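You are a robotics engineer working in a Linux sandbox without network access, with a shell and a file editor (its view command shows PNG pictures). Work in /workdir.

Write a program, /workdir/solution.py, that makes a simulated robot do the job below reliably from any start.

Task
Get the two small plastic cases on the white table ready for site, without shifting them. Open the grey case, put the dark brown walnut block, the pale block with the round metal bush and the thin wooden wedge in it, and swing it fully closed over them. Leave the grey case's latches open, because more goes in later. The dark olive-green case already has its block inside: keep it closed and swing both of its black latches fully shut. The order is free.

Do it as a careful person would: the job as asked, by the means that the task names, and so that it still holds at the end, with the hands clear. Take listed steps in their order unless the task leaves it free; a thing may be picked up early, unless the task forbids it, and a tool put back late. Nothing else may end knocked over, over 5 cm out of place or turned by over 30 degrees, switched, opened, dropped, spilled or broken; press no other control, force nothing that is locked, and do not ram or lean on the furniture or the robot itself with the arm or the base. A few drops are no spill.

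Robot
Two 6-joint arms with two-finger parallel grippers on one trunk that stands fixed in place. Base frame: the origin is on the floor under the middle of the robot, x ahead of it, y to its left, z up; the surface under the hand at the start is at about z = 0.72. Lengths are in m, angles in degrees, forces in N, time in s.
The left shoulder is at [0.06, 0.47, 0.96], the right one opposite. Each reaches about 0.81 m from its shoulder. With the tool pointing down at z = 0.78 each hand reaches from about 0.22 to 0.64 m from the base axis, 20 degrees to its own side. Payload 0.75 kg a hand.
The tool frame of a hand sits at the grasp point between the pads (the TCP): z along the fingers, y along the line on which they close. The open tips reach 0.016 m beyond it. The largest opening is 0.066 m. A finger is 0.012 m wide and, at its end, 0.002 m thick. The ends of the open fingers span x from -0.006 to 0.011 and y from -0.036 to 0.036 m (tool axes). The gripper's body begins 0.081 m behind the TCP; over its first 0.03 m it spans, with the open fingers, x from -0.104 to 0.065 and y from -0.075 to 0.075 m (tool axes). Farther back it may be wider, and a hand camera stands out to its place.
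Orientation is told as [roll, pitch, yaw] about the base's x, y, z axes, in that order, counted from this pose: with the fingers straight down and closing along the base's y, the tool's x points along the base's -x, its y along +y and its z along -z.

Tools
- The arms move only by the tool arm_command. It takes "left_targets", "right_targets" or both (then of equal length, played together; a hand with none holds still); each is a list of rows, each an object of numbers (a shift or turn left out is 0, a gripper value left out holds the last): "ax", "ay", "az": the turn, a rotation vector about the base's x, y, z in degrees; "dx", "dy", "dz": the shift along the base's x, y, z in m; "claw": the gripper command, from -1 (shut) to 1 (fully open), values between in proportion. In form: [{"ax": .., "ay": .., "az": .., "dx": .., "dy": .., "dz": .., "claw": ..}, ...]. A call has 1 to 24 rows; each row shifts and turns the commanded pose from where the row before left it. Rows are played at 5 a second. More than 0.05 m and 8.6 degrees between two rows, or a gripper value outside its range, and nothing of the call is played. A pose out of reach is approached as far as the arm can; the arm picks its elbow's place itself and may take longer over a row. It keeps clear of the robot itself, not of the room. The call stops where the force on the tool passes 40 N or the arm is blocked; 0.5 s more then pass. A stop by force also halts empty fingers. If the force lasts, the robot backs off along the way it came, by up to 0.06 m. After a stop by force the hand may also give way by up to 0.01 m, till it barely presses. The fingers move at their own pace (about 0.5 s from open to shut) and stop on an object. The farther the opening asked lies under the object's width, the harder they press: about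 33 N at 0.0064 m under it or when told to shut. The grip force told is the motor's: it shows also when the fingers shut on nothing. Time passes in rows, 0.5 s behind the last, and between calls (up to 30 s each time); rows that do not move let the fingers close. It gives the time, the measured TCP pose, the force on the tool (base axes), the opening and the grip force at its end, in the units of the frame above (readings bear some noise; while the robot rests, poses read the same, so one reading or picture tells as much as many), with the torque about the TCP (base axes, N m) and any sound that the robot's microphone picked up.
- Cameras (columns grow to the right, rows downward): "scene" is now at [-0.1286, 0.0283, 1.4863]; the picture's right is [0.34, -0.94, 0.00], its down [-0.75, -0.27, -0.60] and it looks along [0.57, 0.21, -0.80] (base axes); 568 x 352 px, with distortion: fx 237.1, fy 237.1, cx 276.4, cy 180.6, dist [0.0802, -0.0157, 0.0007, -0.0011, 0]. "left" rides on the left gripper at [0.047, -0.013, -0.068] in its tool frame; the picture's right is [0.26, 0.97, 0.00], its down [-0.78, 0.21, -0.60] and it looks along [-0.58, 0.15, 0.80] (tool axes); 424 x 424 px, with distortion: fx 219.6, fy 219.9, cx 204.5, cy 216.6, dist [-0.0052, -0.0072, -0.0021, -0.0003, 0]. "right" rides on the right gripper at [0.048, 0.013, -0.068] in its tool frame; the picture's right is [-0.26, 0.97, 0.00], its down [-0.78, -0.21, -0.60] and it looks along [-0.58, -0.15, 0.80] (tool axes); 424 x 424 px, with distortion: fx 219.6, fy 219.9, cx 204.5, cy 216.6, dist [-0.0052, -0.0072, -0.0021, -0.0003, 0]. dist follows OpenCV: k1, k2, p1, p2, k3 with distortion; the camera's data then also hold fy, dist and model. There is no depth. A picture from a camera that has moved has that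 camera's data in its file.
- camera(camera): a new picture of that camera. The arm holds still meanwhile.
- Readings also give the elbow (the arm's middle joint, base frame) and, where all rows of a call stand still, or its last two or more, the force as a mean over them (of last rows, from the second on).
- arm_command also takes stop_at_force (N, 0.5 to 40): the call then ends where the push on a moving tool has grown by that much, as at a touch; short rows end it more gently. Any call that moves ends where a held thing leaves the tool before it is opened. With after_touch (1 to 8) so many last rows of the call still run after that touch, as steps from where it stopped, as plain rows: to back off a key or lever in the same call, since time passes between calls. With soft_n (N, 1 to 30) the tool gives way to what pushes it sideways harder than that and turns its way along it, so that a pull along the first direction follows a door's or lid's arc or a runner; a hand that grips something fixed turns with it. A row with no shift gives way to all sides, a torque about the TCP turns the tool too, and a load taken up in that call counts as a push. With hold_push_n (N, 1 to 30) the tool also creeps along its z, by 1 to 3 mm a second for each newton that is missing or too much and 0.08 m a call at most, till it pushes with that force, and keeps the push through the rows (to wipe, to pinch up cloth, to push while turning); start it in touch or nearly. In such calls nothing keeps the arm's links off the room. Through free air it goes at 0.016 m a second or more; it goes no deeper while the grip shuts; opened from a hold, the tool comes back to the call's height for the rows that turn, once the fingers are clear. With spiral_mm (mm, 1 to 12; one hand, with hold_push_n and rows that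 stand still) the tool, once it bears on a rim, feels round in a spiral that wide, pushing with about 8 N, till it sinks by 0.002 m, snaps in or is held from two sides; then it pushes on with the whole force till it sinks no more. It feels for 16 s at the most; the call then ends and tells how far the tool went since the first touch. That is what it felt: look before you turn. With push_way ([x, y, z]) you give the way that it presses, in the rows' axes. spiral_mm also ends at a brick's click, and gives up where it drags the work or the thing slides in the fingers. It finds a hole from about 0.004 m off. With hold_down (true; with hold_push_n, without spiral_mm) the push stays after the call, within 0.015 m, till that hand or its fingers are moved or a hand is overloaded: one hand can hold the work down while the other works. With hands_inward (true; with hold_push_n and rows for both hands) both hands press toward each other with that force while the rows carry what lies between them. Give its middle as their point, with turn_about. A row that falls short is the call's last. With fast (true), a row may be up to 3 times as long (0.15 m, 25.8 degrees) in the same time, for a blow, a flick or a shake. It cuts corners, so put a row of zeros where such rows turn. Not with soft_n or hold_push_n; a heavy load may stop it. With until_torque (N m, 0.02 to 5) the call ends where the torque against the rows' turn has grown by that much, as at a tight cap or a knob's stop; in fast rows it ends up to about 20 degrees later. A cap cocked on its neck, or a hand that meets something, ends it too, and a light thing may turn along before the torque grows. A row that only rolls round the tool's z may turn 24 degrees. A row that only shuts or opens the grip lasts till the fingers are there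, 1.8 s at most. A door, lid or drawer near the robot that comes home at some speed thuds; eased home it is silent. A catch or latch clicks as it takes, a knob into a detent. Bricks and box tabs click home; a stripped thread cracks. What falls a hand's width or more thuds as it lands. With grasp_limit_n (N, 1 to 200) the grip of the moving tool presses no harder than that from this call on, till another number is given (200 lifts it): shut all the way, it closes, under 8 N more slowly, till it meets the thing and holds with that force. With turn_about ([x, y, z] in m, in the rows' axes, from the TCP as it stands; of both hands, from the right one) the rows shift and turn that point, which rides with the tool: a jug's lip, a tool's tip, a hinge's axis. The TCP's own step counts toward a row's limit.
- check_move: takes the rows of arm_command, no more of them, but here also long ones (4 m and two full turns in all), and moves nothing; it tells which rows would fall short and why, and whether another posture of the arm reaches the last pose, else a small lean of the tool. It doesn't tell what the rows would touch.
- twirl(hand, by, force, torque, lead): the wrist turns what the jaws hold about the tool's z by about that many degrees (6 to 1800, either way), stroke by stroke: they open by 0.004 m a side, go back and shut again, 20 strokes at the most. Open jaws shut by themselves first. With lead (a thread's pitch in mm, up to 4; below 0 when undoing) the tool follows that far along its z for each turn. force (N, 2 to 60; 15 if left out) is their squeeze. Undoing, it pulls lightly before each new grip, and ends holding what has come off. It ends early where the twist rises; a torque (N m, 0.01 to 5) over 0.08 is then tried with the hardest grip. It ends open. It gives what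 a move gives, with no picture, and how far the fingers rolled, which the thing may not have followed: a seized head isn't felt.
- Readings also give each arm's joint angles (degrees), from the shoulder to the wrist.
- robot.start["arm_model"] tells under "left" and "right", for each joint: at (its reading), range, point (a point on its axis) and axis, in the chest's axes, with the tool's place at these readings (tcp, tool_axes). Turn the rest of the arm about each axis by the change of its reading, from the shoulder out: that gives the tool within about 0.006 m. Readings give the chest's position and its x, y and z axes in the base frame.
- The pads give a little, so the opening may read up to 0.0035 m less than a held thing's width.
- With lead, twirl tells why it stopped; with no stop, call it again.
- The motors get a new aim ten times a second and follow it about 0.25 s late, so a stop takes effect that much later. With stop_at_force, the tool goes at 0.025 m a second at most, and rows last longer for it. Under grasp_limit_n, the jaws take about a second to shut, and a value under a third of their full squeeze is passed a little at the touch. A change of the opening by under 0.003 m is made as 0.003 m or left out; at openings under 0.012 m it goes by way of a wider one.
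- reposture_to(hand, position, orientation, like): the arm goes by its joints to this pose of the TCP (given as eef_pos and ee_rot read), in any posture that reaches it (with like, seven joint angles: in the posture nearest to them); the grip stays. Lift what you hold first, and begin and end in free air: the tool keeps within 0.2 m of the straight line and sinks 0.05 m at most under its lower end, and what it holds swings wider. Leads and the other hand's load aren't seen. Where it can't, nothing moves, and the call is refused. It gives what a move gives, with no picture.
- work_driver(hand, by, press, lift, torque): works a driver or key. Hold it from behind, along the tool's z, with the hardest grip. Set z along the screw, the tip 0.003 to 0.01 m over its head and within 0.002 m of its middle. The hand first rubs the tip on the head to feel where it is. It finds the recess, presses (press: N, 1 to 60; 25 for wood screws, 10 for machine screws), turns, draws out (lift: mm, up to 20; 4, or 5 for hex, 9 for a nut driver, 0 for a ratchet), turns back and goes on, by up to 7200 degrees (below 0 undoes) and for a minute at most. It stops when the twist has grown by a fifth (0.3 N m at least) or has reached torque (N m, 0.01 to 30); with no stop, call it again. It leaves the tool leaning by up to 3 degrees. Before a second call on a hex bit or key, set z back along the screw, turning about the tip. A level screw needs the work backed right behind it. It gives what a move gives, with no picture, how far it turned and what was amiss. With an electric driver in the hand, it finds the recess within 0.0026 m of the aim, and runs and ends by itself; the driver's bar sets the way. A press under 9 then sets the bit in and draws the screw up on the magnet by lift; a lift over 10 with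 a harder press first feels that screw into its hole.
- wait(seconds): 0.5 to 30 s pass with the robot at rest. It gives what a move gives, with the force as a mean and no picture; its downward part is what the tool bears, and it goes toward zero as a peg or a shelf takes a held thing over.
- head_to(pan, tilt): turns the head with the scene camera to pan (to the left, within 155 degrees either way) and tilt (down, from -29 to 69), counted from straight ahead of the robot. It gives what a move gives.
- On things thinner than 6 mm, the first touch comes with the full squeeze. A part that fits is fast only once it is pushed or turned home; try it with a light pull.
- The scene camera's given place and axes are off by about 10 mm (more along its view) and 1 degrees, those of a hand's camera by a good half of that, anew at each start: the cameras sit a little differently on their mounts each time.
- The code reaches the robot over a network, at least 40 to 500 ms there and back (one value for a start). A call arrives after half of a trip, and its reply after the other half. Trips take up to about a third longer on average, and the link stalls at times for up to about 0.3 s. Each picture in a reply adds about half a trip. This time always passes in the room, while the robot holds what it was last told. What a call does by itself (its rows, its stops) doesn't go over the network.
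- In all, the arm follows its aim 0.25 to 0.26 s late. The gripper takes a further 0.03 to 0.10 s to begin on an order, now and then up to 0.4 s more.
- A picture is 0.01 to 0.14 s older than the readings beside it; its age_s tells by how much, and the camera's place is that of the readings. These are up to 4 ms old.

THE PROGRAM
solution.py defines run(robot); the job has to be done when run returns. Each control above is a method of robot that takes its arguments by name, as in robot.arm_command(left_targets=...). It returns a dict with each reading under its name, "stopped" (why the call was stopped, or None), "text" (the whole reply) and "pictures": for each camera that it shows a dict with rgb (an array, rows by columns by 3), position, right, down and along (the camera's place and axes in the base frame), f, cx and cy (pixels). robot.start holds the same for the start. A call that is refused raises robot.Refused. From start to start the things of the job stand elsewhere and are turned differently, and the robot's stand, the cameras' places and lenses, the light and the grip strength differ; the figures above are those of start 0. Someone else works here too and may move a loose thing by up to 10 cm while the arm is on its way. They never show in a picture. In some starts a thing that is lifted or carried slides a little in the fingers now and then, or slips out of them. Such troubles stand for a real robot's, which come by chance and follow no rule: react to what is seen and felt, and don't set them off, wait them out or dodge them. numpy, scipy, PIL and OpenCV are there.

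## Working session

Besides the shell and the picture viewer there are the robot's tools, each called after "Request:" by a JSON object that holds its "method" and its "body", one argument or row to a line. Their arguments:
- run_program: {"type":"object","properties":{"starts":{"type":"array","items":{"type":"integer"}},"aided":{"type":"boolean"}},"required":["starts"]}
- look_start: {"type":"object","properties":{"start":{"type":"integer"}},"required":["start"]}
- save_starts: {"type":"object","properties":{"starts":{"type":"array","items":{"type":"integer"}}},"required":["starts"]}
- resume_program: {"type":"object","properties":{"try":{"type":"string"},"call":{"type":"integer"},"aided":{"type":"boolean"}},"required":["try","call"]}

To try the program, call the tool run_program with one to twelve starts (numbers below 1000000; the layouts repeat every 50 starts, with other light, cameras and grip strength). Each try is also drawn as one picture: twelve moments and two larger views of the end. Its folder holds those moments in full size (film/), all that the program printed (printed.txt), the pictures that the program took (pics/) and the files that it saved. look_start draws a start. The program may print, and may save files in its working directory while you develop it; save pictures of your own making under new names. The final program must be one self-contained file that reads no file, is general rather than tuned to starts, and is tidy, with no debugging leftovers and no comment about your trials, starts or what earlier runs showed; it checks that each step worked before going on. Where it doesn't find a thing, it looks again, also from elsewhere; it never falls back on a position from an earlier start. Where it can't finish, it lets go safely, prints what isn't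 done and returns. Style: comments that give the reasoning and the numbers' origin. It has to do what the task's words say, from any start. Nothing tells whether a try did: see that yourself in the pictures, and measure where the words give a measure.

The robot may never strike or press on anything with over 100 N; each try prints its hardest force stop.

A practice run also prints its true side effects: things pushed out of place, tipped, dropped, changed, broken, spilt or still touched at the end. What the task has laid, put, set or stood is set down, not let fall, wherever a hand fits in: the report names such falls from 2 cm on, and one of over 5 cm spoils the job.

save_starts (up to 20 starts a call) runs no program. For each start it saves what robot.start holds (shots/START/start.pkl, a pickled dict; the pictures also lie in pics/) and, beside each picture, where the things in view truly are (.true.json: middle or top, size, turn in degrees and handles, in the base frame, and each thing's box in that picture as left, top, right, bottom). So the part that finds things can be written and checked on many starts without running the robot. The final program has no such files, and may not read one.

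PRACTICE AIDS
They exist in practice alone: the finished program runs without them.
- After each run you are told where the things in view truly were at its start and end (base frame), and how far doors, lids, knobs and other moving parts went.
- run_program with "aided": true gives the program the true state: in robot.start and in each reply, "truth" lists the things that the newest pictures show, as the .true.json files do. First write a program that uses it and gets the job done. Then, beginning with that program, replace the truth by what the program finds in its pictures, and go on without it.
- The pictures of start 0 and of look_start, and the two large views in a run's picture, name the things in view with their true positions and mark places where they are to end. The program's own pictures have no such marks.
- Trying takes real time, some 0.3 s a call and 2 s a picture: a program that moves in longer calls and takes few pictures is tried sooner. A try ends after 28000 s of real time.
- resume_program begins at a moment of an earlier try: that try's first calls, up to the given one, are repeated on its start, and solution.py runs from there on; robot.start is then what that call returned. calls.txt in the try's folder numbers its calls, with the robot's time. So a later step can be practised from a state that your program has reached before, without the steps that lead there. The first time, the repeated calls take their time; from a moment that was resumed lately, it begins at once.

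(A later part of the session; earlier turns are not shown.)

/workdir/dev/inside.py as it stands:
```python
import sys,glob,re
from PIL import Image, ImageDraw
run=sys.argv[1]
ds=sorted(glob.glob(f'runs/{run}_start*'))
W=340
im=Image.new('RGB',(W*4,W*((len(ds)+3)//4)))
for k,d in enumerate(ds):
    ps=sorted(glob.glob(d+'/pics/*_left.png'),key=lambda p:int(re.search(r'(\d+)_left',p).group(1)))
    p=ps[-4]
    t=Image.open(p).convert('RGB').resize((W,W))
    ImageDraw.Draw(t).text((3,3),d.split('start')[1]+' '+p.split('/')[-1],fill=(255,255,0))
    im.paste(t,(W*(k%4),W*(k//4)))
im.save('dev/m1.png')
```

Request:
{"method": "run_program", "body": {
  "starts": [4023,4025,4043,4018,4029,4031,4032,4034,4035,4037,4038,4042]
}}

```text
start 4023: the program ran to its end; ended at 463 s after 229 calls; force stops 0; side effects: none; picture: runs/058_start4023/film.png
truly, at the start (base frame, m): rough walnut block middle [0.488, 0.401, 0.74], turned -105.0 degrees; bushed block middle [0.355, 0.25, 0.741], turned 90.0 degrees; left latch middle [0.424, -0.02, 0.804], turned to 70.0 degrees (shut 0.0, open 70.0); right latch middle [0.424, -0.161, 0.804], turned to 70.0 degrees (shut 0.0, open 70.0); oak wedge middle [0.35, 0.09, 0.729], turned 90.0 degrees; brass bush middle [0.354, 0.25, 0.765], slid to 0.0 (shut 0.0, open 0.016); left latch middle [0.414, 0.274, 0.765], turned to 70.0 degrees (shut 0.0, open 70.0); right latch middle [0.415, 0.133, 0.765], turned to 70.0 degrees (shut 0.0, open 70.0); pull jig case lid middle [0.587, 0.205, 0.815], turned to -0.0 degrees (shut 0.0, open 105.0); hinge jig case lid middle [0.598, -0.09, 0.854], turned to -0.0 degrees (shut 0.0, open 105.0); shop rag middle [0.518, 0.151, 0.721], its own corners [[0.664, 0.04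, 0.721], [0.622, 0.295, 0.721], [0.382, 0.26, 0.721], [0.423, 0.004, 0.721]], 100% lying open; pull jig case middle [0.569, 0.205, 0.757], turned -90.0 degrees; hinge jig case middle [0.579, -0.09, 0.776], turned -90.0 degrees; nut driver middle [0.385, 0.579, 0.853], turned 90.0 degrees
truly, at the end (base frame, m): left latch middle [0.451, -0.02, 0.825], turned to 0.1 degrees (shut 0.0, open 70.0); right latch middle [0.451, -0.161, 0.824], turned to 0.0 degrees (shut 0.0, open 70.0); nut driver middle [0.385, 0.579, 0.853], turned 90.0 degrees; left latch middle [0.411, 0.272, 0.765], turned to 70.0 degrees (shut 0.0, open 70.0); right latch middle [0.414, 0.131, 0.765], turned to 70.0 degrees (shut 0.0, open 70.0); pull jig case lid middle [0.586, 0.204, 0.815], turned to -0.0 degrees (shut 0.0, open 105.0); hinge jig case lid middle [0.598, -0.09, 0.854], turned to -0.0 degrees (shut 0.0, open 105.0); pull jig case middle [0.567, 0.204, 0.757], turned -89.0 degrees; shop rag middle [0.518, 0.151, 0.721], its own corners [[0.664, 0.04, 0.721], [0.622, 0.295, 0.721], [0.382, 0.26, 0.721], [0.423, 0.004, 0.721]], 100% lying open; tool tote middle [0.449, 0.711, 0.888], turned 90.0 degrees
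truly, parts that move: left latch turns from 0 (shut) to 70 (open) degrees: 70 at the start, 0.1 to 70 on the way, 0.1 at the end; right latch turns from 0 (shut) to 70 (open) degrees: 70 at the start, 0 to 70 on the way, 0 at the end; brass bush slides from 0 (shut) to 16 (open) mm: 0 at the start, 0 to 0 on the way, 0 at the end; left latch turns from 0 (shut) to 70 (open) degrees: 70 at the start, 70 to 70 on the way, 70 at the end; right latch turns from 0 (shut) to 70 (open) degrees: 70 at the start, 70 to 70 on the way, 70 at the end; pull jig case lid turns from 0 (shut) to 105 (open) degrees: -0 at the start, -0 to 82.5 on the way, -0 at the end; hinge jig case lid turns from 0 (shut) to 105 (open) degrees: -0 at the start, -0 to -0 on the way, -0 at the end; right latch turns from 0 (shut) to 70 (open) degrees: 70 at the start, 70 to 70 on the way, 70 at the end
Done.

start 4025: the program ran to its end; ended at 378 s after 201 calls; force stops 0; side effects: none; picture: runs/058_start4025/film.png
truly, at the start (base frame, m): rough walnut block middle [0.403, 0.405, 0.74], turned -134.0 degrees; bushed block middle [0.3, 0.225, 0.74], turned 91.0 degrees; left latch middle [0.374, -0.02, 0.804], turned to 70.0 degrees (shut 0.0, open 70.0); right latch middle [0.374, -0.161, 0.804], turned to 70.0 degrees (shut 0.0, open 70.0); oak wedge middle [0.3, 0.09, 0.729], turned 90.0 degrees; hinge jig case lid middle [0.548, -0.09, 0.854], turned to -0.0 degrees (shut 0.0, open 105.0); right latch middle [0.364, 0.133, 0.765], turned to 70.0 degrees (shut 0.0, open 70.0); brass bush middle [0.3, 0.225, 0.765], slid to 0.0 (shut 0.0, open 0.016); left latch middle [0.363, 0.274, 0.765], turned to 70.0 degrees (shut 0.0, open 70.0); hinge jig case middle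 [0.529, -0.09, 0.776], turned -90.0 degrees; pull jig case lid middle [0.537, 0.205, 0.815], turned to -0.0 degrees (shut 0.0, open 105.0); shop rag middle [0.468, 0.151, 0.721], its own corners [[0.614, 0.04, 0.721], [0.572, 0.295, 0.721], [0.332, 0.26, 0.721], [0.373, 0.004, 0.721]], 100% lying open; pull jig case middle [0.519, 0.205, 0.757], turned -90.0 degrees
truly, at the end (base frame, m): left latch middle [0.401, -0.02, 0.825], turned to 0.1 degrees (shut 0.0, open 70.0); right latch middle [0.401, -0.161, 0.824], turned to 0.0 degrees (shut 0.0, open 70.0); nut driver middle [0.335, 0.579, 0.853], turned 90.0 degrees; left latch middle [0.362, 0.275, 0.765], turned to 70.0 degrees (shut 0.0, open 70.0); right latch middle [0.363, 0.134, 0.765], turned to 70.0 degrees (shut 0.0, open 70.0); pull jig case lid middle [0.536, 0.205, 0.815], turned to -0.0 degrees (shut 0.0, open 105.0); hinge jig case lid middle [0.548, -0.09, 0.854], turned to -0.0 degrees (shut 0.0, open 105.0); pull jig case middle [0.517, 0.205, 0.757], turned -90.0 degrees; shop rag middle [0.468, 0.151, 0.721], its own corners [[0.614, 0.04, 0.721], [0.572, 0.295, 0.721], [0.332, 0.26, 0.721], [0.373, 0.004, 0.721]], 100% lying open; tool tote middle [0.399, 0.711, 0.888], turned 90.0 degrees; hinge jig case middle [0.529, -0.09, 0.776], turned -90.0 degrees; screwdriver middle [0.453, 0.712, 0.74], turned 90.0 degrees
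truly, parts that move: left latch turns from 0 (shut) to 70 (open) degrees: 70 at the start, 0.1 to 70 on the way, 0.1 at the end; right latch turns from 0 (shut) to 70 (open) degrees: 70 at the start, 0 to 70 on the way, 0 at the end; hinge jig case lid turns from 0 (shut) to 105 (open) degrees: -0 at the start, -0 to -0 on the way, -0 at the end; right latch turns from 0 (shut) to 70 (open) degrees: 70 at the start, 70 to 70 on the way, 70 at the end; brass bush slides from 0 (shut) to 16 (open) mm: 0 at the start, 0 to 0 on the way, 0 at the end; left latch turns from 0 (shut) to 70 (open) degrees: 70 at the start, 70 to 70 on the way, 70 at the end; pull jig case lid turns from 0 (shut) to 105 (open) degrees: -0 at the start, -0 to 81.4 on the way, -0 at the end; right latch turns from 0 (shut) to 70 (open) degrees: 70 at the start, 70 to 70 on the way, 70 at the end
Done.

start 4043: the program ran to its end; ended at 384 s after 212 calls; force stops 0; side effects: none; picture: runs/058_start4043/film.png
truly, at the start (base frame, m): rough walnut block middle [0.356, 0.349, 0.74], turned -50.0 degrees; bushed block middle [0.355, 0.2, 0.741], turned 90.0 degrees; left latch middle [0.424, -0.07, 0.804], turned to 70.0 degrees (shut 0.0, open 70.0); right latch middle [0.424, -0.211, 0.804], turned to 70.0 degrees (shut 0.0, open 70.0); oak wedge middle [0.359, 0.044, 0.729], turned 81.0 degrees; brass bush middle [0.354, 0.2, 0.765], slid to 0.0 (shut 0.0, open 0.016); right latch middle [0.415, 0.083, 0.765], turned to 70.0 degrees (shut 0.0, open 70.0); left latch middle [0.414, 0.224, 0.765], turned to 70.0 degrees (shut 0.0, open 70.0); pull jig case lid middle [0.587, 0.155, 0.815], turned to -0.0 degrees (shut 0.0, open 105.0); shop rag middle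 [0.518, 0.101, 0.721], its own corners [[0.664, -0.01, 0.721], [0.622, 0.245, 0.721], [0.382, 0.21, 0.721], [0.423, -0.046, 0.721]], 100% lying open; pull jig case middle [0.569, 0.155, 0.757], turned -90.0 degrees; hinge jig case lid middle [0.598, -0.14, 0.854], turned to -0.0 degrees (shut 0.0, open 105.0); nut driver middle [0.385, 0.529, 0.853], turned 90.0 degrees
truly, at the end (base frame, m): left latch middle [0.451, -0.07, 0.825], turned to 0.1 degrees (shut 0.0, open 70.0); right latch middle [0.451, -0.211, 0.824], turned to 0.0 degrees (shut 0.0, open 70.0); nut driver middle [0.385, 0.529, 0.853], turned 90.0 degrees; left latch middle [0.413, 0.225, 0.765], turned to 70.0 degrees (shut 0.0, open 70.0); right latch middle [0.413, 0.084, 0.765], turned to 70.0 degrees (shut 0.0, open 70.0); hinge jig case lid middle [0.598, -0.14, 0.854], turned to -0.0 degrees (shut 0.0, open 105.0); tool tote middle [0.449, 0.661, 0.888], turned 90.0 degrees; pull jig case lid middle [0.586, 0.155, 0.815], turned to -0.0 degrees (shut 0.0, open 105.0); screwdriver middle [0.503, 0.662, 0.74], turned 90.0 degrees; pull jig case middle [0.568, 0.155, 0.757], turned -90.0 degrees; hinge jig case middle [0.579, -0.14, 0.776], turned -90.0 degrees
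truly, parts that move: left latch turns from 0 (shut) to 70 (open) degrees: 70 at the start, 0.1 to 70 on the way, 0.1 at the end; right latch turns from 0 (shut) to 70 (open) degrees: 70 at the start, 0 to 70 on the way, 0 at the end; brass bush slides from 0 (shut) to 16 (open) mm: 0 at the start, 0 to 0 on the way, 0 at the end; right latch turns from 0 (shut) to 70 (open) degrees: 70 at the start, 70 to 70 on the way, 70 at the end; left latch turns from 0 (shut) to 70 (open) degrees: 70 at the start, 70 to 70 on the way, 70 at the end; pull jig case lid turns from 0 (shut) to 105 (open) degrees: -0 at the start, -0 to 81.9 on the way, -0 at the end; hinge jig case lid turns from 0 (shut) to 105 (open) degrees: -0 at the start, -0 to -0 on the way, -0 at the end; right latch turns from 0 (shut) to 70 (open) degrees: 70 at the start, 70 to 70 on the way, 70 at the end
Done.

start 4018: the program ran to its end; ended at 374 s after 208 calls; force stops 0; side effects: none; picture: runs/058_start4018/film.png
truly, at the start (base frame, m): rough walnut block middle [0.386, 0.452, 0.74], turned -151.0 degrees; bushed block middle [0.306, 0.313, 0.741], turned -70.0 degrees; left latch middle [0.374, 0.03, 0.804], turned to 70.0 degrees (shut 0.0, open 70.0); right latch middle [0.374, -0.11, 0.804], turned to 70.0 degrees (shut 0.0, open 70.0); oak wedge middle [0.309, 0.098, 0.729], turned 94.0 degrees; hinge jig case lid middle [0.548, -0.04, 0.854], turned to -0.0 degrees (shut 0.0, open 105.0); right latch middle [0.365, 0.183, 0.765], turned to 70.0 degrees (shut 0.0, open 70.0); pull jig case lid middle [0.537, 0.255, 0.815], turned to -0.0 degrees (shut 0.0, open 105.0); left latch middle [0.364, 0.324, 0.765], turned to 70.0 degrees (shut 0.0, open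 70.0); brass bush middle [0.305, 0.313, 0.766], slid to 0.0 (shut 0.0, open 0.016); shop rag middle [0.468, 0.201, 0.721], its own corners [[0.613, 0.09, 0.721], [0.572, 0.345, 0.721], [0.332, 0.31, 0.721], [0.373, 0.055, 0.721]], 100% lying open; hinge jig case middle [0.529, -0.04, 0.776], turned -90.0 degrees; pull jig case middle [0.519, 0.255, 0.757], turned -90.0 degrees; nut driver middle [0.335, 0.629, 0.853], turned 90.0 degrees
truly, at the end (base frame, m): left latch middle [0.398, 0.029, 0.825], turned to 0.0 degrees (shut 0.0, open 70.0); right latch middle [0.399, -0.112, 0.824], turned to 0.0 degrees (shut 0.0, open 70.0); left latch middle [0.363, 0.324, 0.765], turned to 70.0 degrees (shut 0.0, open 70.0); nut driver middle [0.335, 0.629, 0.853], turned 90.0 degrees; right latch middle [0.364, 0.183, 0.765], turned to 70.0 degrees (shut 0.0, open 70.0); pull jig case lid middle [0.537, 0.255, 0.815], turned to -0.0 degrees (shut 0.0, open 105.0); pull jig case middle [0.519, 0.254, 0.757], turned -90.0 degrees; shop rag middle [0.468, 0.201, 0.721], its own corners [[0.613, 0.09, 0.721], [0.572, 0.345, 0.721], [0.332, 0.31, 0.721], [0.373, 0.054, 0.721]], 100% lying open; hinge jig case lid middle [0.546, -0.041, 0.854], turned to -0.0 degrees (shut 0.0, open 105.0)
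truly, parts that move: left latch turns from 0 (shut) to 70 (open) degrees: 70 at the start, 21.6 to 70 on the way, 21.6 at the end; right latch turns from 0 (shut) to 70 (open) degrees: 70 at the start, 0.1 to 70 on the way, 0.1 at the end; hinge jig case lid turns from 0 (shut) to 105 (open) degrees: -0 at the start, -0 to -0 on the way, -0 at the end; right latch turns from 0 (shut) to 70 (open) degrees: 70 at the start, 70 to 70 on the way, 70 at the end; pull jig case lid turns from 0 (shut) to 105 (open) degrees: -0 at the start, -0 to 81.9 on the way, -0 at the end; left latch turns from 0 (shut) to 70 (open) degrees: 70 at the start, 70 to 70 on the way, 70 at the end; brass bush slides from 0 (shut) to 16 (open) mm: 0 at the start, 0 to 0 on the way, 0 at the end; right latch turns from 0 (shut) to 70 (open) degrees: 15.1 at the start, 0.1 to 15.1 on the way, 0.1 at the end
Done.

start 4029: the program ran to its end; ended at 470 s after 230 calls; force stops 0; side effects: none; picture: runs/058_start4029/film.png
truly, at the start (base frame, m): rough walnut block middle [0.434, 0.389, 0.74], turned 37.0 degrees; bushed block middle [0.31, 0.368, 0.74], turned -81.0 degrees; left latch middle [0.374, -0.02, 0.804], turned to 70.0 degrees (shut 0.0, open 70.0); right latch middle [0.374, -0.16, 0.804], turned to 70.0 degrees (shut 0.0, open 70.0); oak wedge middle [0.305, 0.029, 0.729], turned -90.0 degrees; hinge jig case lid middle [0.548, -0.09, 0.854], turned to -0.0 degrees (shut 0.0, open 105.0); right latch middle [0.364, 0.133, 0.765], turned to 70.0 degrees (shut 0.0, open 70.0); hinge jig case middle [0.529, -0.09, 0.776], turned -90.0 degrees; left latch middle [0.363, 0.274, 0.765], turned to 70.0 degrees (shut 0.0, open 70.0); brass bush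 middle [0.31, 0.368, 0.765], slid to 0.0 (shut 0.0, open 0.016); pull jig case lid middle [0.537, 0.205, 0.815], turned to -0.0 degrees (shut 0.0, open 105.0); shop rag middle [0.468, 0.151, 0.721], its own corners [[0.613, 0.04, 0.721], [0.572, 0.295, 0.721], [0.332, 0.26, 0.721], [0.373, 0.005, 0.721]], 100% lying open; pull jig case middle [0.519, 0.205, 0.757], turned -90.0 degrees; nut driver middle [0.335, 0.579, 0.853], turned 90.0 degrees
truly, at the end (base frame, m): left latch middle [0.401, -0.02, 0.825], turned to 0.1 degrees (shut 0.0, open 70.0); right latch middle [0.401, -0.161, 0.824], turned to 0.0 degrees (shut 0.0, open 70.0); nut driver middle [0.335, 0.579, 0.853], turned 90.0 degrees; left latch middle [0.362, 0.274, 0.765], turned to 70.0 degrees (shut 0.0, open 70.0); right latch middle [0.363, 0.133, 0.765], turned to 70.0 degrees (shut 0.0, open 70.0); pull jig case lid middle [0.536, 0.205, 0.815], turned to -0.0 degrees (shut 0.0, open 105.0); hinge jig case lid middle [0.548, -0.09, 0.854], turned to -0.0 degrees (shut 0.0, open 105.0); pull jig case middle [0.518, 0.205, 0.757], turned -90.0 degrees; shop rag middle [0.468, 0.151, 0.721], its own corners [[0.613, 0.04, 0.721], [0.572, 0.295, 0.721], [0.332, 0.26, 0.721], [0.373, 0.005, 0.721]], 100% lying open; tool tote middle [0.398, 0.712, 0.888], turned 90.0 degrees; hinge jig case middle [0.529, -0.09, 0.776], turned -90.0 degrees; screwdriver middle [0.42, 0.713, 0.74], turned 90.0 degrees; screwdriver middle [0.452, 0.713, 0.74], turned 90.0 degrees
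truly, parts that move: left latch turns from 0 (shut) to 70 (open) degrees: 70 at the start, 0.1 to 70 on the way, 0.1 at the end; right latch turns from 0 (shut) to 70 (open) degrees: 70 at the start, 0 to 70 on the way, 0 at the end; hinge jig case lid turns from 0 (shut) to 105 (open) degrees: -0 at the start, -0 to -0 on the way, -0 at the end; right latch turns from 0 (shut) to 70 (open) degrees: 70 at the start, 70 to 70 on the way, 70 at the end; left latch turns from 0 (shut) to 70 (open) degrees: 70 at the start, 70 to 70 on the way, 70 at the end; brass bush slides from 0 (shut) to 16 (open) mm: 0 at the start, 0 to 0 on the way, 0 at the end; pull jig case lid turns from 0 (shut) to 105 (open) degrees: -0 at the start, -0 to 81.6 on the way, -0 at the end; right latch turns from 0 (shut) to 70 (open) degrees: 23.1 at the start, 0.1 to 23.1 on the way, 0.1 at the end
A step failed: the bushed block doesn't show where it was.
Done.

start 4031: the program ran to its end; ended at 448 s after 243 calls; force stops 0; side effects: none; picture: runs/058_start4031/film.png
truly, at the start (base frame, m): rough walnut block middle [0.476, 0.45, 0.74], turned -86.0 degrees; bushed block middle [0.375, 0.428, 0.74], turned -85.0 degrees; left latch middle [0.424, 0.03, 0.804], turned to 70.0 degrees (shut 0.0, open 70.0); right latch middle [0.424, -0.111, 0.804], turned to 70.0 degrees (shut 0.0, open 70.0); oak wedge middle [0.35, 0.14, 0.729], turned 90.0 degrees; hinge jig case lid middle [0.598, -0.04, 0.854], turned to -0.0 degrees (shut 0.0, open 105.0); left latch middle [0.413, 0.324, 0.765], turned to 70.0 degrees (shut 0.0, open 70.0); brass bush middle [0.375, 0.428, 0.765], slid to 0.0 (shut 0.0, open 0.016); right latch middle [0.414, 0.183, 0.765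], turned to 70.0 degrees (shut 0.0, open 70.0); pull jig case lid middle [0.587, 0.255, 0.815], turned to -0.0 degrees (shut 0.0, open 105.0); hinge jig case middle [0.579, -0.04, 0.776], turned -90.0 degrees; nut driver middle [0.385, 0.629, 0.853], turned 90.0 degrees; pull jig case middle [0.569, 0.255, 0.757], turned -90.0 degrees; shop rag middle [0.518, 0.201, 0.721], its own corners [[0.664, 0.09, 0.721], [0.622, 0.345, 0.721], [0.382, 0.31, 0.721], [0.423, 0.054, 0.721]], 100% lying open
truly, at the end (base frame, m): left latch middle [0.449, 0.029, 0.825], turned to 0.1 degrees (shut 0.0, open 70.0); right latch middle [0.45, -0.112, 0.824], turned to 0.0 degrees (shut 0.0, open 70.0); left latch middle [0.412, 0.326, 0.765], turned to 70.0 degrees (shut 0.0, open 70.0); nut driver middle [0.385, 0.629, 0.853], turned 90.0 degrees; right latch middle [0.411, 0.185, 0.765], turned to 70.0 degrees (shut 0.0, open 70.0); pull jig case lid middle [0.585, 0.255, 0.815], turned to -0.0 degrees (shut 0.0, open 105.0); shop rag middle [0.518, 0.201, 0.721], its own corners [[0.664, 0.09, 0.721], [0.622, 0.345, 0.721], [0.382, 0.31, 0.721], [0.423, 0.054, 0.721]], 100% lying open; pull jig case middle [0.566, 0.255, 0.757], turned -90.0 degrees; hinge jig case lid middle [0.597, -0.041, 0.854], turned to -0.0 degrees (shut 0.0, open 105.0)
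truly, parts that move: left latch turns from 0 (shut) to 70 (open) degrees: 70 at the start, 12.7 to 70 on the way, 12.7 at the end; right latch turns from 0 (shut) to 70 (open) degrees: 70 at the start, 0.1 to 70 on the way, 0.1 at the end; hinge jig case lid turns from 0 (shut) to 105 (open) degrees: -0 at the start, -0 to -0 on the way, -0 at the end; left latch turns from 0 (shut) to 70 (open) degrees: 70 at the start, 70 to 70 on the way, 70 at the end; brass bush slides from 0 (shut) to 16 (open) mm: 0 at the start, 0 to 0 on the way, 0 at the end; right latch turns from 0 (shut) to 70 (open) degrees: 70 at the start, 70 to 70 on the way, 70 at the end; pull jig case lid turns from 0 (shut) to 105 (open) degrees: -0 at the start, -0 to 82 on the way, -0 at the end; clamp pad slides from 0 (shut) to 30 (open) mm: 0 at the start, 0 to 0 on the way, 0 at the end
A step failed: a finger has met something beside the bushed block.
Done.

start 4032: the program ran to its end; ended at 387 s after 197 calls; force stops 0; side effects: none; picture: runs/058_start4032/film.png
truly, at the start (base frame, m): rough walnut block middle [0.366, 0.403, 0.74], turned 30.0 degrees; bushed block middle [0.302, 0.196, 0.741], turned -102.0 degrees; left latch middle [0.374, -0.02, 0.804], turned to 70.0 degrees (shut 0.0, open 70.0); right latch middle [0.374, -0.161, 0.804], turned to 70.0 degrees (shut 0.0, open 70.0); oak wedge middle [0.3, 0.09, 0.729], turned 90.0 degrees; hinge jig case lid middle [0.548, -0.09, 0.854], turned to -0.0 degrees (shut 0.0, open 105.0); brass bush middle [0.301, 0.196, 0.765], slid to 0.0 (shut 0.0, open 0.016); right latch middle [0.364, 0.133, 0.765], turned to 70.0 degrees (shut 0.0, open 70.0); hinge jig case middle [0.529, -0.09,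 0.776], turned -90.0 degrees; left latch middle [0.363, 0.274, 0.765], turned to 70.0 degrees (shut 0.0, open 70.0); pull jig case lid middle [0.537, 0.205, 0.815], turned to -0.0 degrees (shut 0.0, open 105.0); shop rag middle [0.468, 0.151, 0.721], its own corners [[0.614, 0.04, 0.721], [0.572, 0.295, 0.721], [0.332, 0.26, 0.721], [0.373, 0.004, 0.721]], 100% lying open; pull jig case middle [0.519, 0.205, 0.757], turned -90.0 degrees
truly, at the end (base frame, m): left latch middle [0.401, -0.02, 0.825], turned to 0.1 degrees (shut 0.0, open 70.0); right latch middle [0.401, -0.161, 0.824], turned to 0.0 degrees (shut 0.0, open 70.0); nut driver middle [0.335, 0.579, 0.853], turned 90.0 degrees; left latch middle [0.363, 0.273, 0.765], turned to 70.0 degrees (shut 0.0, open 70.0); right latch middle [0.365, 0.132, 0.765], turned to 70.0 degrees (shut 0.0, open 70.0); pull jig case lid middle [0.537, 0.204, 0.815], turned to -0.0 degrees (shut 0.0, open 105.0); hinge jig case lid middle [0.548, -0.09, 0.854], turned to -0.0 degrees (shut 0.0, open 105.0); pull jig case middle [0.519, 0.204, 0.757], turned -89.0 degrees; shop rag middle [0.468, 0.151, 0.721], its own corners [[0.614, 0.04, 0.721], [0.572, 0.295, 0.721], [0.332, 0.26, 0.721], [0.373, 0.004, 0.721]], 100% lying open; tool tote middle [0.399, 0.711, 0.888], turned 90.0 degrees; screwdriver middle [0.421, 0.712, 0.74], turned 90.0 degrees; hinge jig case middle [0.529, -0.09, 0.776], turned -90.0 degrees; screwdriver middle [0.453, 0.712, 0.74], turned 90.0 degrees
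truly, parts that move: left latch turns from 0 (shut) to 70 (open) degrees: 70 at the start, 0.1 to 70 on the way, 0.1 at the end; right latch turns from 0 (shut) to 70 (open) degrees: 70 at the start, 0 to 70 on the way, 0 at the end; hinge jig case lid turns from 0 (shut) to 105 (open) degrees: -0 at the start, -0 to -0 on the way, -0 at the end; brass bush slides from 0 (shut) to 16 (open) mm: 0 at the start, 0 to 0 on the way, 0 at the end; right latch turns from 0 (shut) to 70 (open) degrees: 70 at the start, 70 to 70 on the way, 70 at the end; left latch turns from 0 (shut) to 70 (open) degrees: 70 at the start, 70 to 70 on the way, 70 at the end; pull jig case lid turns from 0 (shut) to 105 (open) degrees: -0 at the start, -0 to 82.1 on the way, -0 at the end; right latch turns from 0 (shut) to 70 (open) degrees: 70 at the start, 70 to 70 on the way, 70 at the end
Done.

start 4034: the program ran to its end; ended at 388 s after 209 calls; force stops 0; side effects: none; picture: runs/058_start4034/film.png
truly, at the start (base frame, m): rough walnut block middle [0.381, 0.39, 0.74], turned 153.0 degrees; bushed block middle [0.303, 0.269, 0.741], turned -174.0 degrees; left latch middle [0.374, -0.02, 0.804], turned to 70.0 degrees (shut 0.0, open 70.0); right latch middle [0.374, -0.161, 0.804], turned to 70.0 degrees (shut 0.0, open 70.0); oak wedge middle [0.298, 0.019, 0.729], turned -113.0 degrees; hinge jig case lid middle [0.548, -0.09, 0.854], turned to -0.0 degrees (shut 0.0, open 105.0); left latch middle [0.364, 0.274, 0.765], turned to 69.9 degrees (shut 0.0, open 70.0); brass bush middle [0.302, 0.269, 0.765], slid to 0.0 (shut 0.0, open 0.016); pull jig case lid middle [0.538, 0.205, 0.815], turned to -0.0 degrees (shut 0.0, open 105.0);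 right latch middle [0.365, 0.133, 0.765], turned to 70.0 degrees (shut 0.0, open 70.0); hinge jig case middle [0.529, -0.09, 0.776], turned -90.0 degrees; pull jig case middle [0.519, 0.205, 0.757], turned -90.0 degrees; shop rag middle [0.468, 0.151, 0.721], its own corners [[0.613, 0.04, 0.721], [0.572, 0.295, 0.721], [0.332, 0.26, 0.721], [0.373, 0.004, 0.721]], 100% lying open; nut driver middle [0.335, 0.579, 0.853], turned 90.0 degrees
truly, at the end (base frame, m): left latch middle [0.401, -0.02, 0.825], turned to 0.1 degrees (shut 0.0, open 70.0); right latch middle [0.401, -0.161, 0.824], turned to 0.0 degrees (shut 0.0, open 70.0); nut driver middle [0.335, 0.579, 0.853], turned 90.0 degrees; left latch middle [0.363, 0.272, 0.765], turned to 69.3 degrees (shut 0.0, open 70.0); right latch middle [0.365, 0.132, 0.765], turned to 70.0 degrees (shut 0.0, open 70.0); pull jig case lid middle [0.537, 0.204, 0.815], turned to -0.0 degrees (shut 0.0, open 105.0); hinge jig case lid middle [0.548, -0.09, 0.854], turned to -0.0 degrees (shut 0.0, open 105.0); pull jig case middle [0.519, 0.204, 0.757], turned -89.0 degrees; shop rag middle [0.468, 0.151, 0.721], its own corners [[0.613, 0.04, 0.721], [0.572, 0.295, 0.721], [0.332, 0.26, 0.721], [0.373, 0.004, 0.721]], 100% lying open; tool tote middle [0.399, 0.711, 0.888], turned 90.0 degrees; hinge jig case middle [0.529, -0.09, 0.776], turned -90.0 degrees; screwdriver middle [0.421, 0.712, 0.74], turned 90.0 degrees
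truly, parts that move: left latch turns from 0 (shut) to 70 (open) degrees: 70 at the start, 0.1 to 70 on the way, 0.1 at the end; right latch turns from 0 (shut) to 70 (open) degrees: 70 at the start, 0 to 70 on the way, 0 at the end; hinge jig case lid turns from 0 (shut) to 105 (open) degrees: -0 at the start, -0 to -0 on the way, -0 at the end; left latch turns from 0 (shut) to 70 (open) degrees: 69.9 at the start, 69.9 to 69.9 on the way, 69.9 at the end; brass bush slides from 0 (shut) to 16 (open) mm: 0 at the start, 0 to 0 on the way, 0 at the end; pull jig case lid turns from 0 (shut) to 105 (open) degrees: -0 at the start, -0 to 81.7 on the way, -0 at the end; right latch turns from 0 (shut) to 70 (open) degrees: 70 at the start, 70 to 70 on the way, 70 at the end; right latch turns from 0 (shut) to 70 (open) degrees: 70 at the start, 70 to 70 on the way, 70 at the end
Done.

start 4035: the program ran to its end; ended at 345 s after 203 calls; force stops 0; side effects: none; picture: runs/058_start4035/film.png
truly, at the start (base frame, m): rough walnut block middle [0.389, 0.372, 0.74], turned -2.0 degrees; bushed block middle [0.305, 0.25, 0.741], turned 90.0 degrees; left latch middle [0.374, -0.02, 0.804], turned to 70.0 degrees (shut 0.0, open 70.0); right latch middle [0.374, -0.16, 0.804], turned to 70.0 degrees (shut 0.0, open 70.0); oak wedge middle [0.302, 0.043, 0.729], turned -87.0 degrees; right latch middle [0.364, 0.133, 0.765], turned to 70.0 degrees (shut 0.0, open 70.0); brass bush middle [0.304, 0.25, 0.765], slid to 0.0 (shut 0.0, open 0.016); left latch middle [0.363, 0.274, 0.765], turned to 70.0 degrees (shut 0.0, open 70.0); pull jig case lid middle [0.537, 0.205, 0.815], turned to -0.0 degrees (shut 0.0, open 105.0); shop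 rag middle [0.468, 0.151, 0.721], its own corners [[0.613, 0.04, 0.721], [0.572, 0.295, 0.721], [0.332, 0.26, 0.721], [0.373, 0.005, 0.721]], 100% lying open; hinge jig case lid middle [0.548, -0.09, 0.854], turned to -0.0 degrees (shut 0.0, open 105.0); pull jig case middle [0.519, 0.205, 0.757], turned -90.0 degrees; hinge jig case middle [0.529, -0.09, 0.776], turned -90.0 degrees
truly, at the end (base frame, m): left latch middle [0.401, -0.02, 0.825], turned to 0.1 degrees (shut 0.0, open 70.0); right latch middle [0.401, -0.161, 0.824], turned to 0.0 degrees (shut 0.0, open 70.0); nut driver middle [0.335, 0.579, 0.853], turned 90.0 degrees; left latch middle [0.362, 0.273, 0.765], turned to 70.0 degrees (shut 0.0, open 70.0); pull jig case lid middle [0.537, 0.205, 0.815], turned to -0.0 degrees (shut 0.0, open 105.0); right latch middle [0.364, 0.132, 0.765], turned to 70.0 degrees (shut 0.0, open 70.0); hinge jig case lid middle [0.548, -0.09, 0.854], turned to -0.0 degrees (shut 0.0, open 105.0); pull jig case middle [0.518, 0.204, 0.757], turned -89.0 degrees; shop rag middle [0.468, 0.151, 0.721], its own corners [[0.613, 0.04, 0.721], [0.572, 0.295, 0.721], [0.332, 0.26, 0.721], [0.373, 0.005, 0.721]], 100% lying open; tool tote middle [0.398, 0.712, 0.888], turned 90.0 degrees; hinge jig case middle [0.529, -0.09, 0.776], turned -90.0 degrees; screwdriver middle [0.42, 0.713, 0.74], turned 90.0 degrees; plywood strip middle [0.583, 0.594, 0.765], turned 95.0 degrees
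truly, parts that move: left latch turns from 0 (shut) to 70 (open) degrees: 70 at the start, 0.1 to 70 on the way, 0.1 at the end; right latch turns from 0 (shut) to 70 (open) degrees: 70 at the start, 0 to 70 on the way, 0 at the end; right latch turns from 0 (shut) to 70 (open) degrees: 70 at the start, 70 to 70 on the way, 70 at the end; brass bush slides from 0 (shut) to 16 (open) mm: 0 at the start, 0 to 0 on the way, 0 at the end; left latch turns from 0 (shut) to 70 (open) degrees: 70 at the start, 70 to 70 on the way, 70 at the end; pull jig case lid turns from 0 (shut) to 105 (open) degrees: -0 at the start, -0 to 82.1 on the way, -0 at the end; hinge jig case lid turns from 0 (shut) to 105 (open) degrees: -0 at the start, -0 to -0 on the way, -0 at the end; right latch turns from 0 (shut) to 70 (open) degrees: 0.1 at the start, 0.1 to 0.1 on the way, 0.1 at the end
Done.

start 4037: the program ran to its end; ended at 356 s after 205 calls; force stops 0; side effects: none; picture: runs/058_start4037/film.png
truly, at the start (base frame, m): rough walnut block middle [0.373, 0.386, 0.74], turned -172.0 degrees; bushed block middle [0.305, 0.25, 0.741], turned 90.0 degrees; left latch middle [0.374, -0.02, 0.804], turned to 70.0 degrees (shut 0.0, open 70.0); right latch middle [0.374, -0.161, 0.804], turned to 70.0 degrees (shut 0.0, open 70.0); oak wedge middle [0.303, 0.035, 0.729], turned 81.0 degrees; hinge jig case lid middle [0.548, -0.09, 0.854], turned to -0.0 degrees (shut 0.0, open 105.0); right latch middle [0.365, 0.133, 0.765], turned to 70.0 degrees (shut 0.0, open 70.0); brass bush middle [0.304, 0.25, 0.765], slid to 0.0 (shut 0.0, open 0.016); hinge jig case middle [0.529, -0.09, 0.776], turned -90.0 degrees; left latch middle [0.364,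 0.274, 0.765], turned to 70.0 degrees (shut 0.0, open 70.0); pull jig case lid middle [0.537, 0.205, 0.815], turned to -0.0 degrees (shut 0.0, open 105.0); shop rag middle [0.468, 0.151, 0.721], its own corners [[0.614, 0.04, 0.721], [0.572, 0.295, 0.721], [0.332, 0.26, 0.721], [0.373, 0.004, 0.721]], 100% lying open; pull jig case middle [0.519, 0.205, 0.757], turned -90.0 degrees
truly, at the end (base frame, m): left latch middle [0.401, -0.02, 0.825], turned to 0.1 degrees (shut 0.0, open 70.0); right latch middle [0.401, -0.161, 0.824], turned to 0.0 degrees (shut 0.0, open 70.0); nut driver middle [0.335, 0.579, 0.853], turned 90.0 degrees; left latch middle [0.364, 0.275, 0.765], turned to 70.0 degrees (shut 0.0, open 70.0); right latch middle [0.364, 0.134, 0.765], turned to 70.0 degrees (shut 0.0, open 70.0); pull jig case lid middle [0.537, 0.204, 0.815], turned to -0.0 degrees (shut 0.0, open 105.0); hinge jig case lid middle [0.548, -0.091, 0.854], turned to -0.0 degrees (shut 0.0, open 105.0); pull jig case middle [0.519, 0.204, 0.757], turned -90.0 degrees; shop rag middle [0.468, 0.151, 0.721], its own corners [[0.614, 0.04, 0.721], [0.572, 0.295, 0.721], [0.332, 0.26, 0.721], [0.373, 0.004, 0.721]], 100% lying open; tool tote middle [0.399, 0.711, 0.888], turned 90.0 degrees; hinge jig case middle [0.529, -0.09, 0.776], turned -90.0 degrees; screwdriver middle [0.421, 0.712, 0.74], turned 90.0 degrees; screwdriver middle [0.453, 0.712, 0.74], turned 90.0 degrees
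truly, parts that move: left latch turns from 0 (shut) to 70 (open) degrees: 70 at the start, 0.1 to 70 on the way, 0.1 at the end; right latch turns from 0 (shut) to 70 (open) degrees: 70 at the start, 0 to 70 on the way, 0 at the end; hinge jig case lid turns from 0 (shut) to 105 (open) degrees: -0 at the start, -0 to -0 on the way, -0 at the end; right latch turns from 0 (shut) to 70 (open) degrees: 70 at the start, 70 to 70 on the way, 70 at the end; brass bush slides from 0 (shut) to 16 (open) mm: 0 at the start, 0 to 0 on the way, 0 at the end; left latch turns from 0 (shut) to 70 (open) degrees: 70 at the start, 70 to 70 on the way, 70 at the end; pull jig case lid turns from 0 (shut) to 105 (open) degrees: -0 at the start, -0 to 82.2 on the way, -0 at the end; right latch turns from 0 (shut) to 70 (open) degrees: 70 at the start, 70 to 70 on the way, 70 at the end
Done.

start 4038: the program ran to its end; ended at 354 s after 208 calls; force stops 0; side effects: none; picture: runs/058_start4038/film.png
truly, at the start (base frame, m): rough walnut block middle [0.419, 0.455, 0.74], turned 116.0 degrees; bushed block middle [0.303, 0.255, 0.741], turned 115.0 degrees; left latch middle [0.374, 0.03, 0.804], turned to 70.0 degrees (shut 0.0, open 70.0); right latch middle [0.374, -0.111, 0.804], turned to 70.0 degrees (shut 0.0, open 70.0); oak wedge middle [0.31, 0.001, 0.729], turned 64.0 degrees; hinge jig case lid middle [0.548, -0.04, 0.854], turned to -0.0 degrees (shut 0.0, open 105.0); right latch middle [0.364, 0.183, 0.765], turned to 70.0 degrees (shut 0.0, open 70.0); brass bush middle [0.303, 0.255, 0.765], slid to 0.0 (shut 0.0, open 0.016); left latch middle [0.363, 0.324, 0.765], turned to 70.0 degrees (shut 0.0, open 70.0); pull jig case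 lid middle [0.537, 0.255, 0.815], turned to -0.0 degrees (shut 0.0, open 105.0); hinge jig case middle [0.529, -0.04, 0.776], turned -90.0 degrees; shop rag middle [0.468, 0.201, 0.721], its own corners [[0.614, 0.09, 0.721], [0.572, 0.345, 0.721], [0.332, 0.31, 0.721], [0.373, 0.054, 0.721]], 100% lying open; pull jig case middle [0.519, 0.255, 0.757], turned -90.0 degrees
truly, at the end (base frame, m): left latch middle [0.4, 0.03, 0.825], turned to 0.1 degrees (shut 0.0, open 70.0); right latch middle [0.401, -0.111, 0.824], turned to 0.0 degrees (shut 0.0, open 70.0); left latch middle [0.363, 0.323, 0.765], turned to 70.0 degrees (shut 0.0, open 70.0); nut driver middle [0.335, 0.629, 0.853], turned 90.0 degrees; right latch middle [0.364, 0.183, 0.765], turned to 70.0 degrees (shut 0.0, open 70.0); pull jig case lid middle [0.537, 0.254, 0.815], turned to -0.0 degrees (shut 0.0, open 105.0); pull jig case middle [0.518, 0.254, 0.757], turned -90.0 degrees; shop rag middle [0.468, 0.201, 0.721], its own corners [[0.614, 0.09, 0.721], [0.572, 0.345, 0.721], [0.332, 0.31, 0.721], [0.373, 0.054, 0.721]], 100% lying open; hinge jig case lid middle [0.548, -0.041, 0.854], turned to -0.0 degrees (shut 0.0, open 105.0)
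truly, parts that move: left latch turns from 0 (shut) to 70 (open) degrees: 70 at the start, 16.1 to 70 on the way, 16.1 at the end; right latch turns from 0 (shut) to 70 (open) degrees: 70 at the start, 0 to 70 on the way, 0 at the end; hinge jig case lid turns from 0 (shut) to 105 (open) degrees: -0 at the start, -0 to -0 on the way, -0 at the end; right latch turns from 0 (shut) to 70 (open) degrees: 70 at the start, 70 to 70 on the way, 70 at the end; brass bush slides from 0 (shut) to 16 (open) mm: 0 at the start, 0 to 0 on the way, 0 at the end; left latch turns from 0 (shut) to 70 (open) degrees: 70 at the start, 70 to 70 on the way, 70 at the end; pull jig case lid turns from 0 (shut) to 105 (open) degrees: -0 at the start, -0 to 81.9 on the way, -0 at the end; left latch turns from 0 (shut) to 70 (open) degrees: 0.1 at the start, 0.1 to 0.1 on the way, 0.1 at the end
Done.

start 4042: the program ran to its end; ended at 420 s after 200 calls; force stops 0; side effects: none; picture: runs/058_start4042/film.png
truly, at the start (base frame, m): rough walnut block middle [0.396, 0.341, 0.74], turned -160.0 degrees; bushed block middle [0.353, 0.175, 0.741], turned 111.0 degrees; left latch middle [0.424, -0.07, 0.804], turned to 70.0 degrees (shut 0.0, open 70.0); right latch middle [0.424, -0.211, 0.804], turned to 70.0 degrees (shut 0.0, open 70.0); oak wedge middle [0.35, 0.04, 0.729], turned 90.0 degrees; brass bush middle [0.352, 0.175, 0.765], slid to 0.0 (shut 0.0, open 0.016); right latch middle [0.414, 0.083, 0.765], turned to 70.0 degrees (shut 0.0, open 70.0); left latch middle [0.413, 0.224, 0.765], turned to 70.0 degrees (shut 0.0, open 70.0); hinge jig case lid middle [0.598, -0.14, 0.854], turned to -0.0 degrees (shut 0.0, open 105.0); pull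 jig case lid middle [0.587, 0.155, 0.815], turned to -0.0 degrees (shut 0.0, open 105.0); shop rag middle [0.518, 0.101, 0.721], its own corners [[0.664, -0.01, 0.721], [0.622, 0.245, 0.721], [0.382, 0.21, 0.721], [0.423, -0.046, 0.721]], 100% lying open; hinge jig case middle [0.579, -0.14, 0.776], turned -90.0 degrees
truly, at the end (base frame, m): left latch middle [0.451, -0.07, 0.825], turned to 0.1 degrees (shut 0.0, open 70.0); right latch middle [0.451, -0.211, 0.824], turned to 0.0 degrees (shut 0.0, open 70.0); nut driver middle [0.385, 0.529, 0.853], turned 90.0 degrees; left latch middle [0.413, 0.225, 0.765], turned to 70.0 degrees (shut 0.0, open 70.0); right latch middle [0.413, 0.084, 0.765], turned to 70.0 degrees (shut 0.0, open 70.0); hinge jig case lid middle [0.598, -0.14, 0.854], turned to -0.0 degrees (shut 0.0, open 105.0); tool tote middle [0.449, 0.661, 0.888], turned 90.0 degrees; pull jig case lid middle [0.587, 0.154, 0.815], turned to -0.0 degrees (shut 0.0, open 105.0); screwdriver middle [0.503, 0.662, 0.74], turned 90.0 degrees; pull jig case middle [0.568, 0.154, 0.757], turned -90.0 degrees; hinge jig case middle [0.579, -0.14, 0.776], turned -90.0 degrees; shop rag middle [0.518, 0.101, 0.721], its own corners [[0.664, -0.01, 0.721], [0.622, 0.245, 0.721], [0.382, 0.21, 0.721], [0.423, -0.046, 0.721]], 100% lying open
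truly, parts that move: left latch turns from 0 (shut) to 70 (open) degrees: 70 at the start, 0.1 to 70 on the way, 0.1 at the end; right latch turns from 0 (shut) to 70 (open) degrees: 70 at the start, 0 to 70 on the way, 0 at the end; brass bush slides from 0 (shut) to 16 (open) mm: 0 at the start, 0 to 0 on the way, 0 at the end; right latch turns from 0 (shut) to 70 (open) degrees: 70 at the start, 70 to 70 on the way, 70 at the end; left latch turns from 0 (shut) to 70 (open) degrees: 70 at the start, 70 to 70 on the way, 70 at the end; hinge jig case lid turns from 0 (shut) to 105 (open) degrees: -0 at the start, -0 to -0 on the way, -0 at the end; pull jig case lid turns from 0 (shut) to 105 (open) degrees: -0 at the start, -0 to 81 on the way, -0 at the end; right latch turns from 0 (shut) to 70 (open) degrees: 70 at the start, 70 to 70 on the way, 70 at the end
Done.
```

```bash
cd /workdir && cp solution.py dev/final_058.py && cp -r dev/src dev/src_058 2>/dev/null; python3 dev/inside.py 058; for d in runs/058_*; do echo "== $d"; cat $d/printed.txt | head -10; done
```

```text
== runs/058_start4018
Done.
== runs/058_start4023
Done.
== runs/058_start4025
Done.
== runs/058_start4029
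A step failed: the bushed block doesn't show where it was.
Done.
== runs/058_start4031
A step failed: a finger has met something beside the bushed block.
Done.
== runs/058_start4032
Done.
== runs/058_start4034
Done.
== runs/058_start4035
Done.
== runs/058_start4037
Done.
== runs/058_start4038
Done.
== runs/058_start4042
Done.
== runs/058_start4043
Done.
```

View /workdir/dev/m1.png

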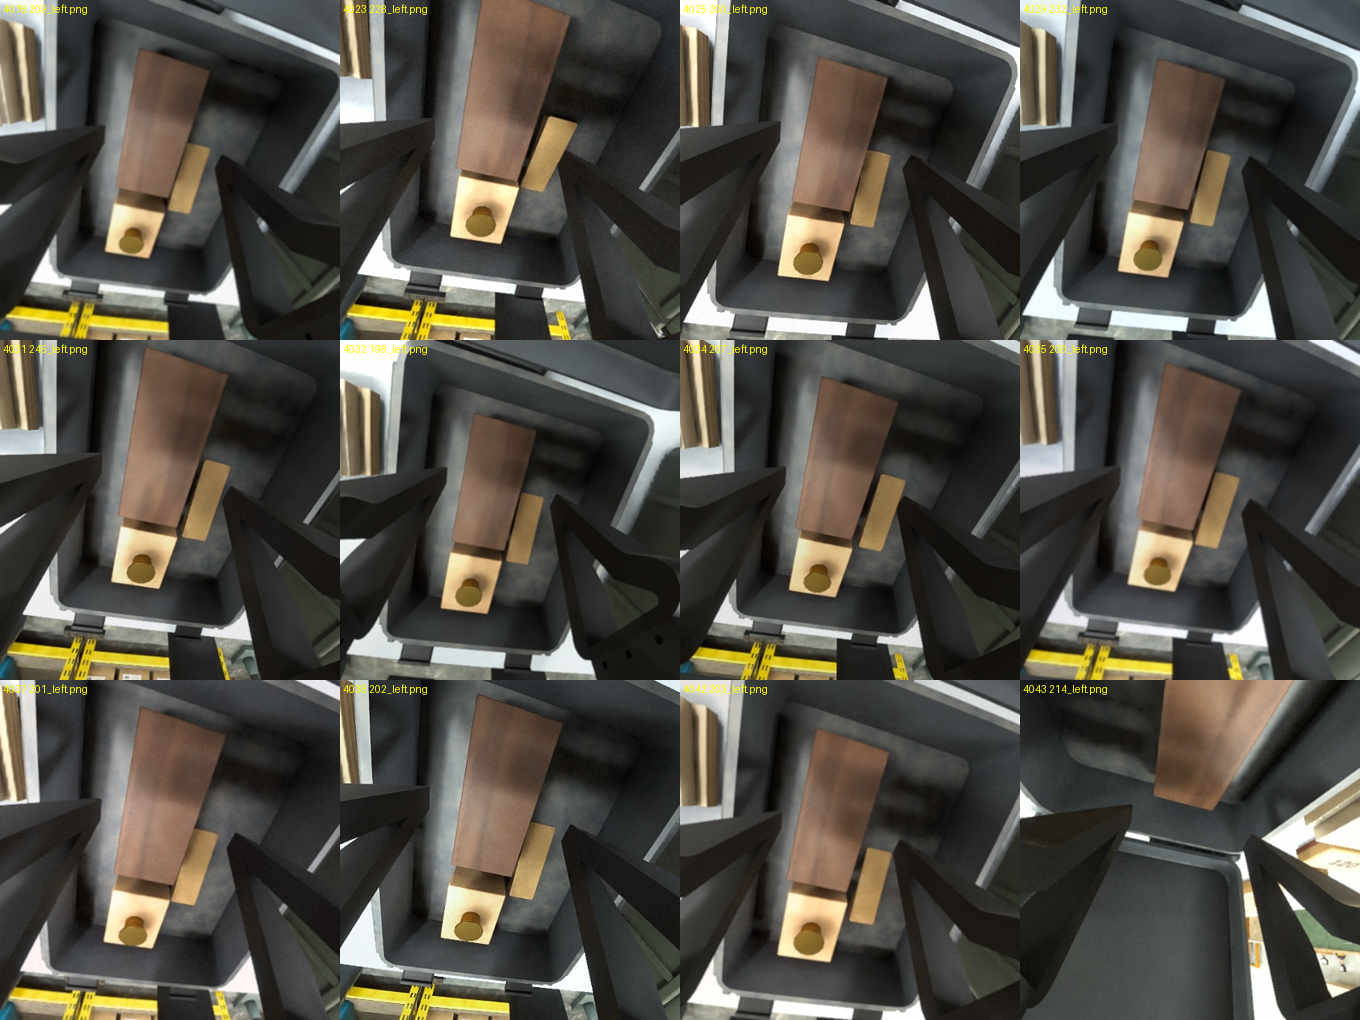

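```bash
cd /workdir && ls runs/058_start4043/pics | grep png | tail -12 | tr '\n' ' '; echo; cat dev/seq.py; python3 dev/seq.py runs/058_start4043 200 220 dev/m2.png; ls runs/058_start4029/pics | grep png | tr '\n' ' '; echo; ls runs/058_start4031/pics | grep png | tr '\n' ' '
```

```text
171_left.png 174_left.png 183_left.png 189_left.png 191_left.png 199_left.png 202_left.png 206_left.png 214_left.png 217_left.png 220_left.png 244_left.png 
import sys,glob,re
from PIL import Image, ImageDraw
d=sys.argv[1]; a=int(sys.argv[2]); b=int(sys.argv[3]); out=sys.argv[4]
ps=sorted(glob.glob(d+'/pics/*_left.png'),key=lambda p:int(re.search(r'(\d+)_left',p).group(1)))
ps=[p for p in ps if a<=int(re.search(r'(\d+)_left',p).group(1))<=b]
W=200;C=7
im=Image.new('RGB',(W*C,W*((len(ps)+C-1)//C)))
for k,p in enumerate(ps):
    t=Image.open(p).convert('RGB').resize((W,W))
    ImageDraw.Draw(t).text((3,3),p.split('/')[-1],fill=(255,0,0))
    im.paste(t,(W*(k%C),W*(k//C)))
im.save(out)
000_left.png 000_right.png 000_scene.png 003_left.png 006_left.png 008_left.png 010_left.png 013_left.png 015_left.png 018_left.png 020_left.png 023_left.png 025_right.png 027_right.png 030_right.png 032_right.png 035_right.png 037_right.png 039_right.png 042_right.png 045_right.png 047_right.png 061_right.png 064_right.png 066_right.png 080_right.png 087_left.png 089_left.png 107_left.png 111_left.png 114_left.png 121_left.png 124_left.png 128_left.png 137_left.png 142_left.png 146_left.png 153_left.png 155_left.png 157_left.png 159_left.png 162_left.png 164_left.png 166_left.png 168_left.png 171_left.png 173_left.png 177_left.png 179_left.png 183_left.png 185_left.png 191_left.png 195_left.png 203_left.png 208_left.png 210_left.png 216_left.png 220_left.png 223_left.png 232_left.png 235_left.png 238_left.png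 266_left.png 
000_left.png 000_right.png 000_scene.png 003_left.png 006_left.png 008_left.png 010_left.png 013_left.png 015_left.png 017_left.png 020_left.png 022_left.png 024_right.png 027_right.png 029_right.png 031_right.png 034_right.png 036_right.png 038_right.png 041_right.png 044_right.png 047_right.png 062_right.png 065_right.png 068_right.png 083_right.png 090_left.png 092_left.png 112_left.png 115_left.png 118_left.png 124_left.png 127_left.png 130_left.png 139_left.png 145_left.png 148_left.png 158_left.png 160_left.png 162_left.png 164_left.png 167_left.png 169_left.png 171_left.png 173_left.png 176_left.png 178_left.png 182_left.png 184_left.png 189_left.png 192_left.png 203_left.png 205_left.png 208_left.png 217_left.png 220_left.png 223_left.png 230_left.png 234_left.png 237_left.png 245_left.png 249_left.png 252_left.png 278_left.png 
```

View /workdir/dev/m2.png

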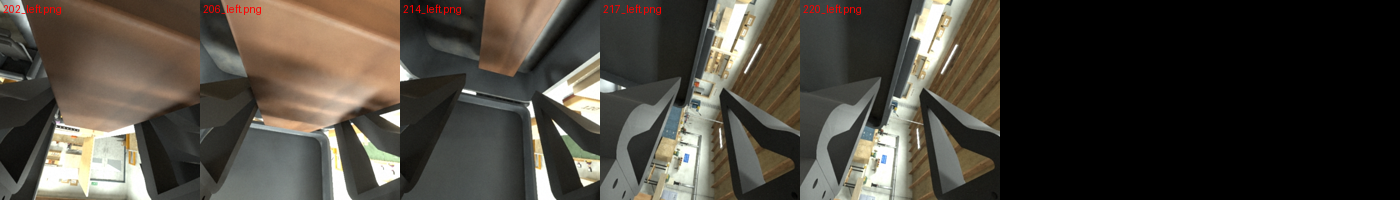

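```bash
cd /workdir && python3 dev/seq.py runs/058_start4043 100 200 dev/m2.png; python3 dev/seq.py runs/058_start4029 137 232 dev/m3.png; python3 dev/seq.py runs/058_start4031 139 245 dev/m4.png
```

```text
(no output)
```

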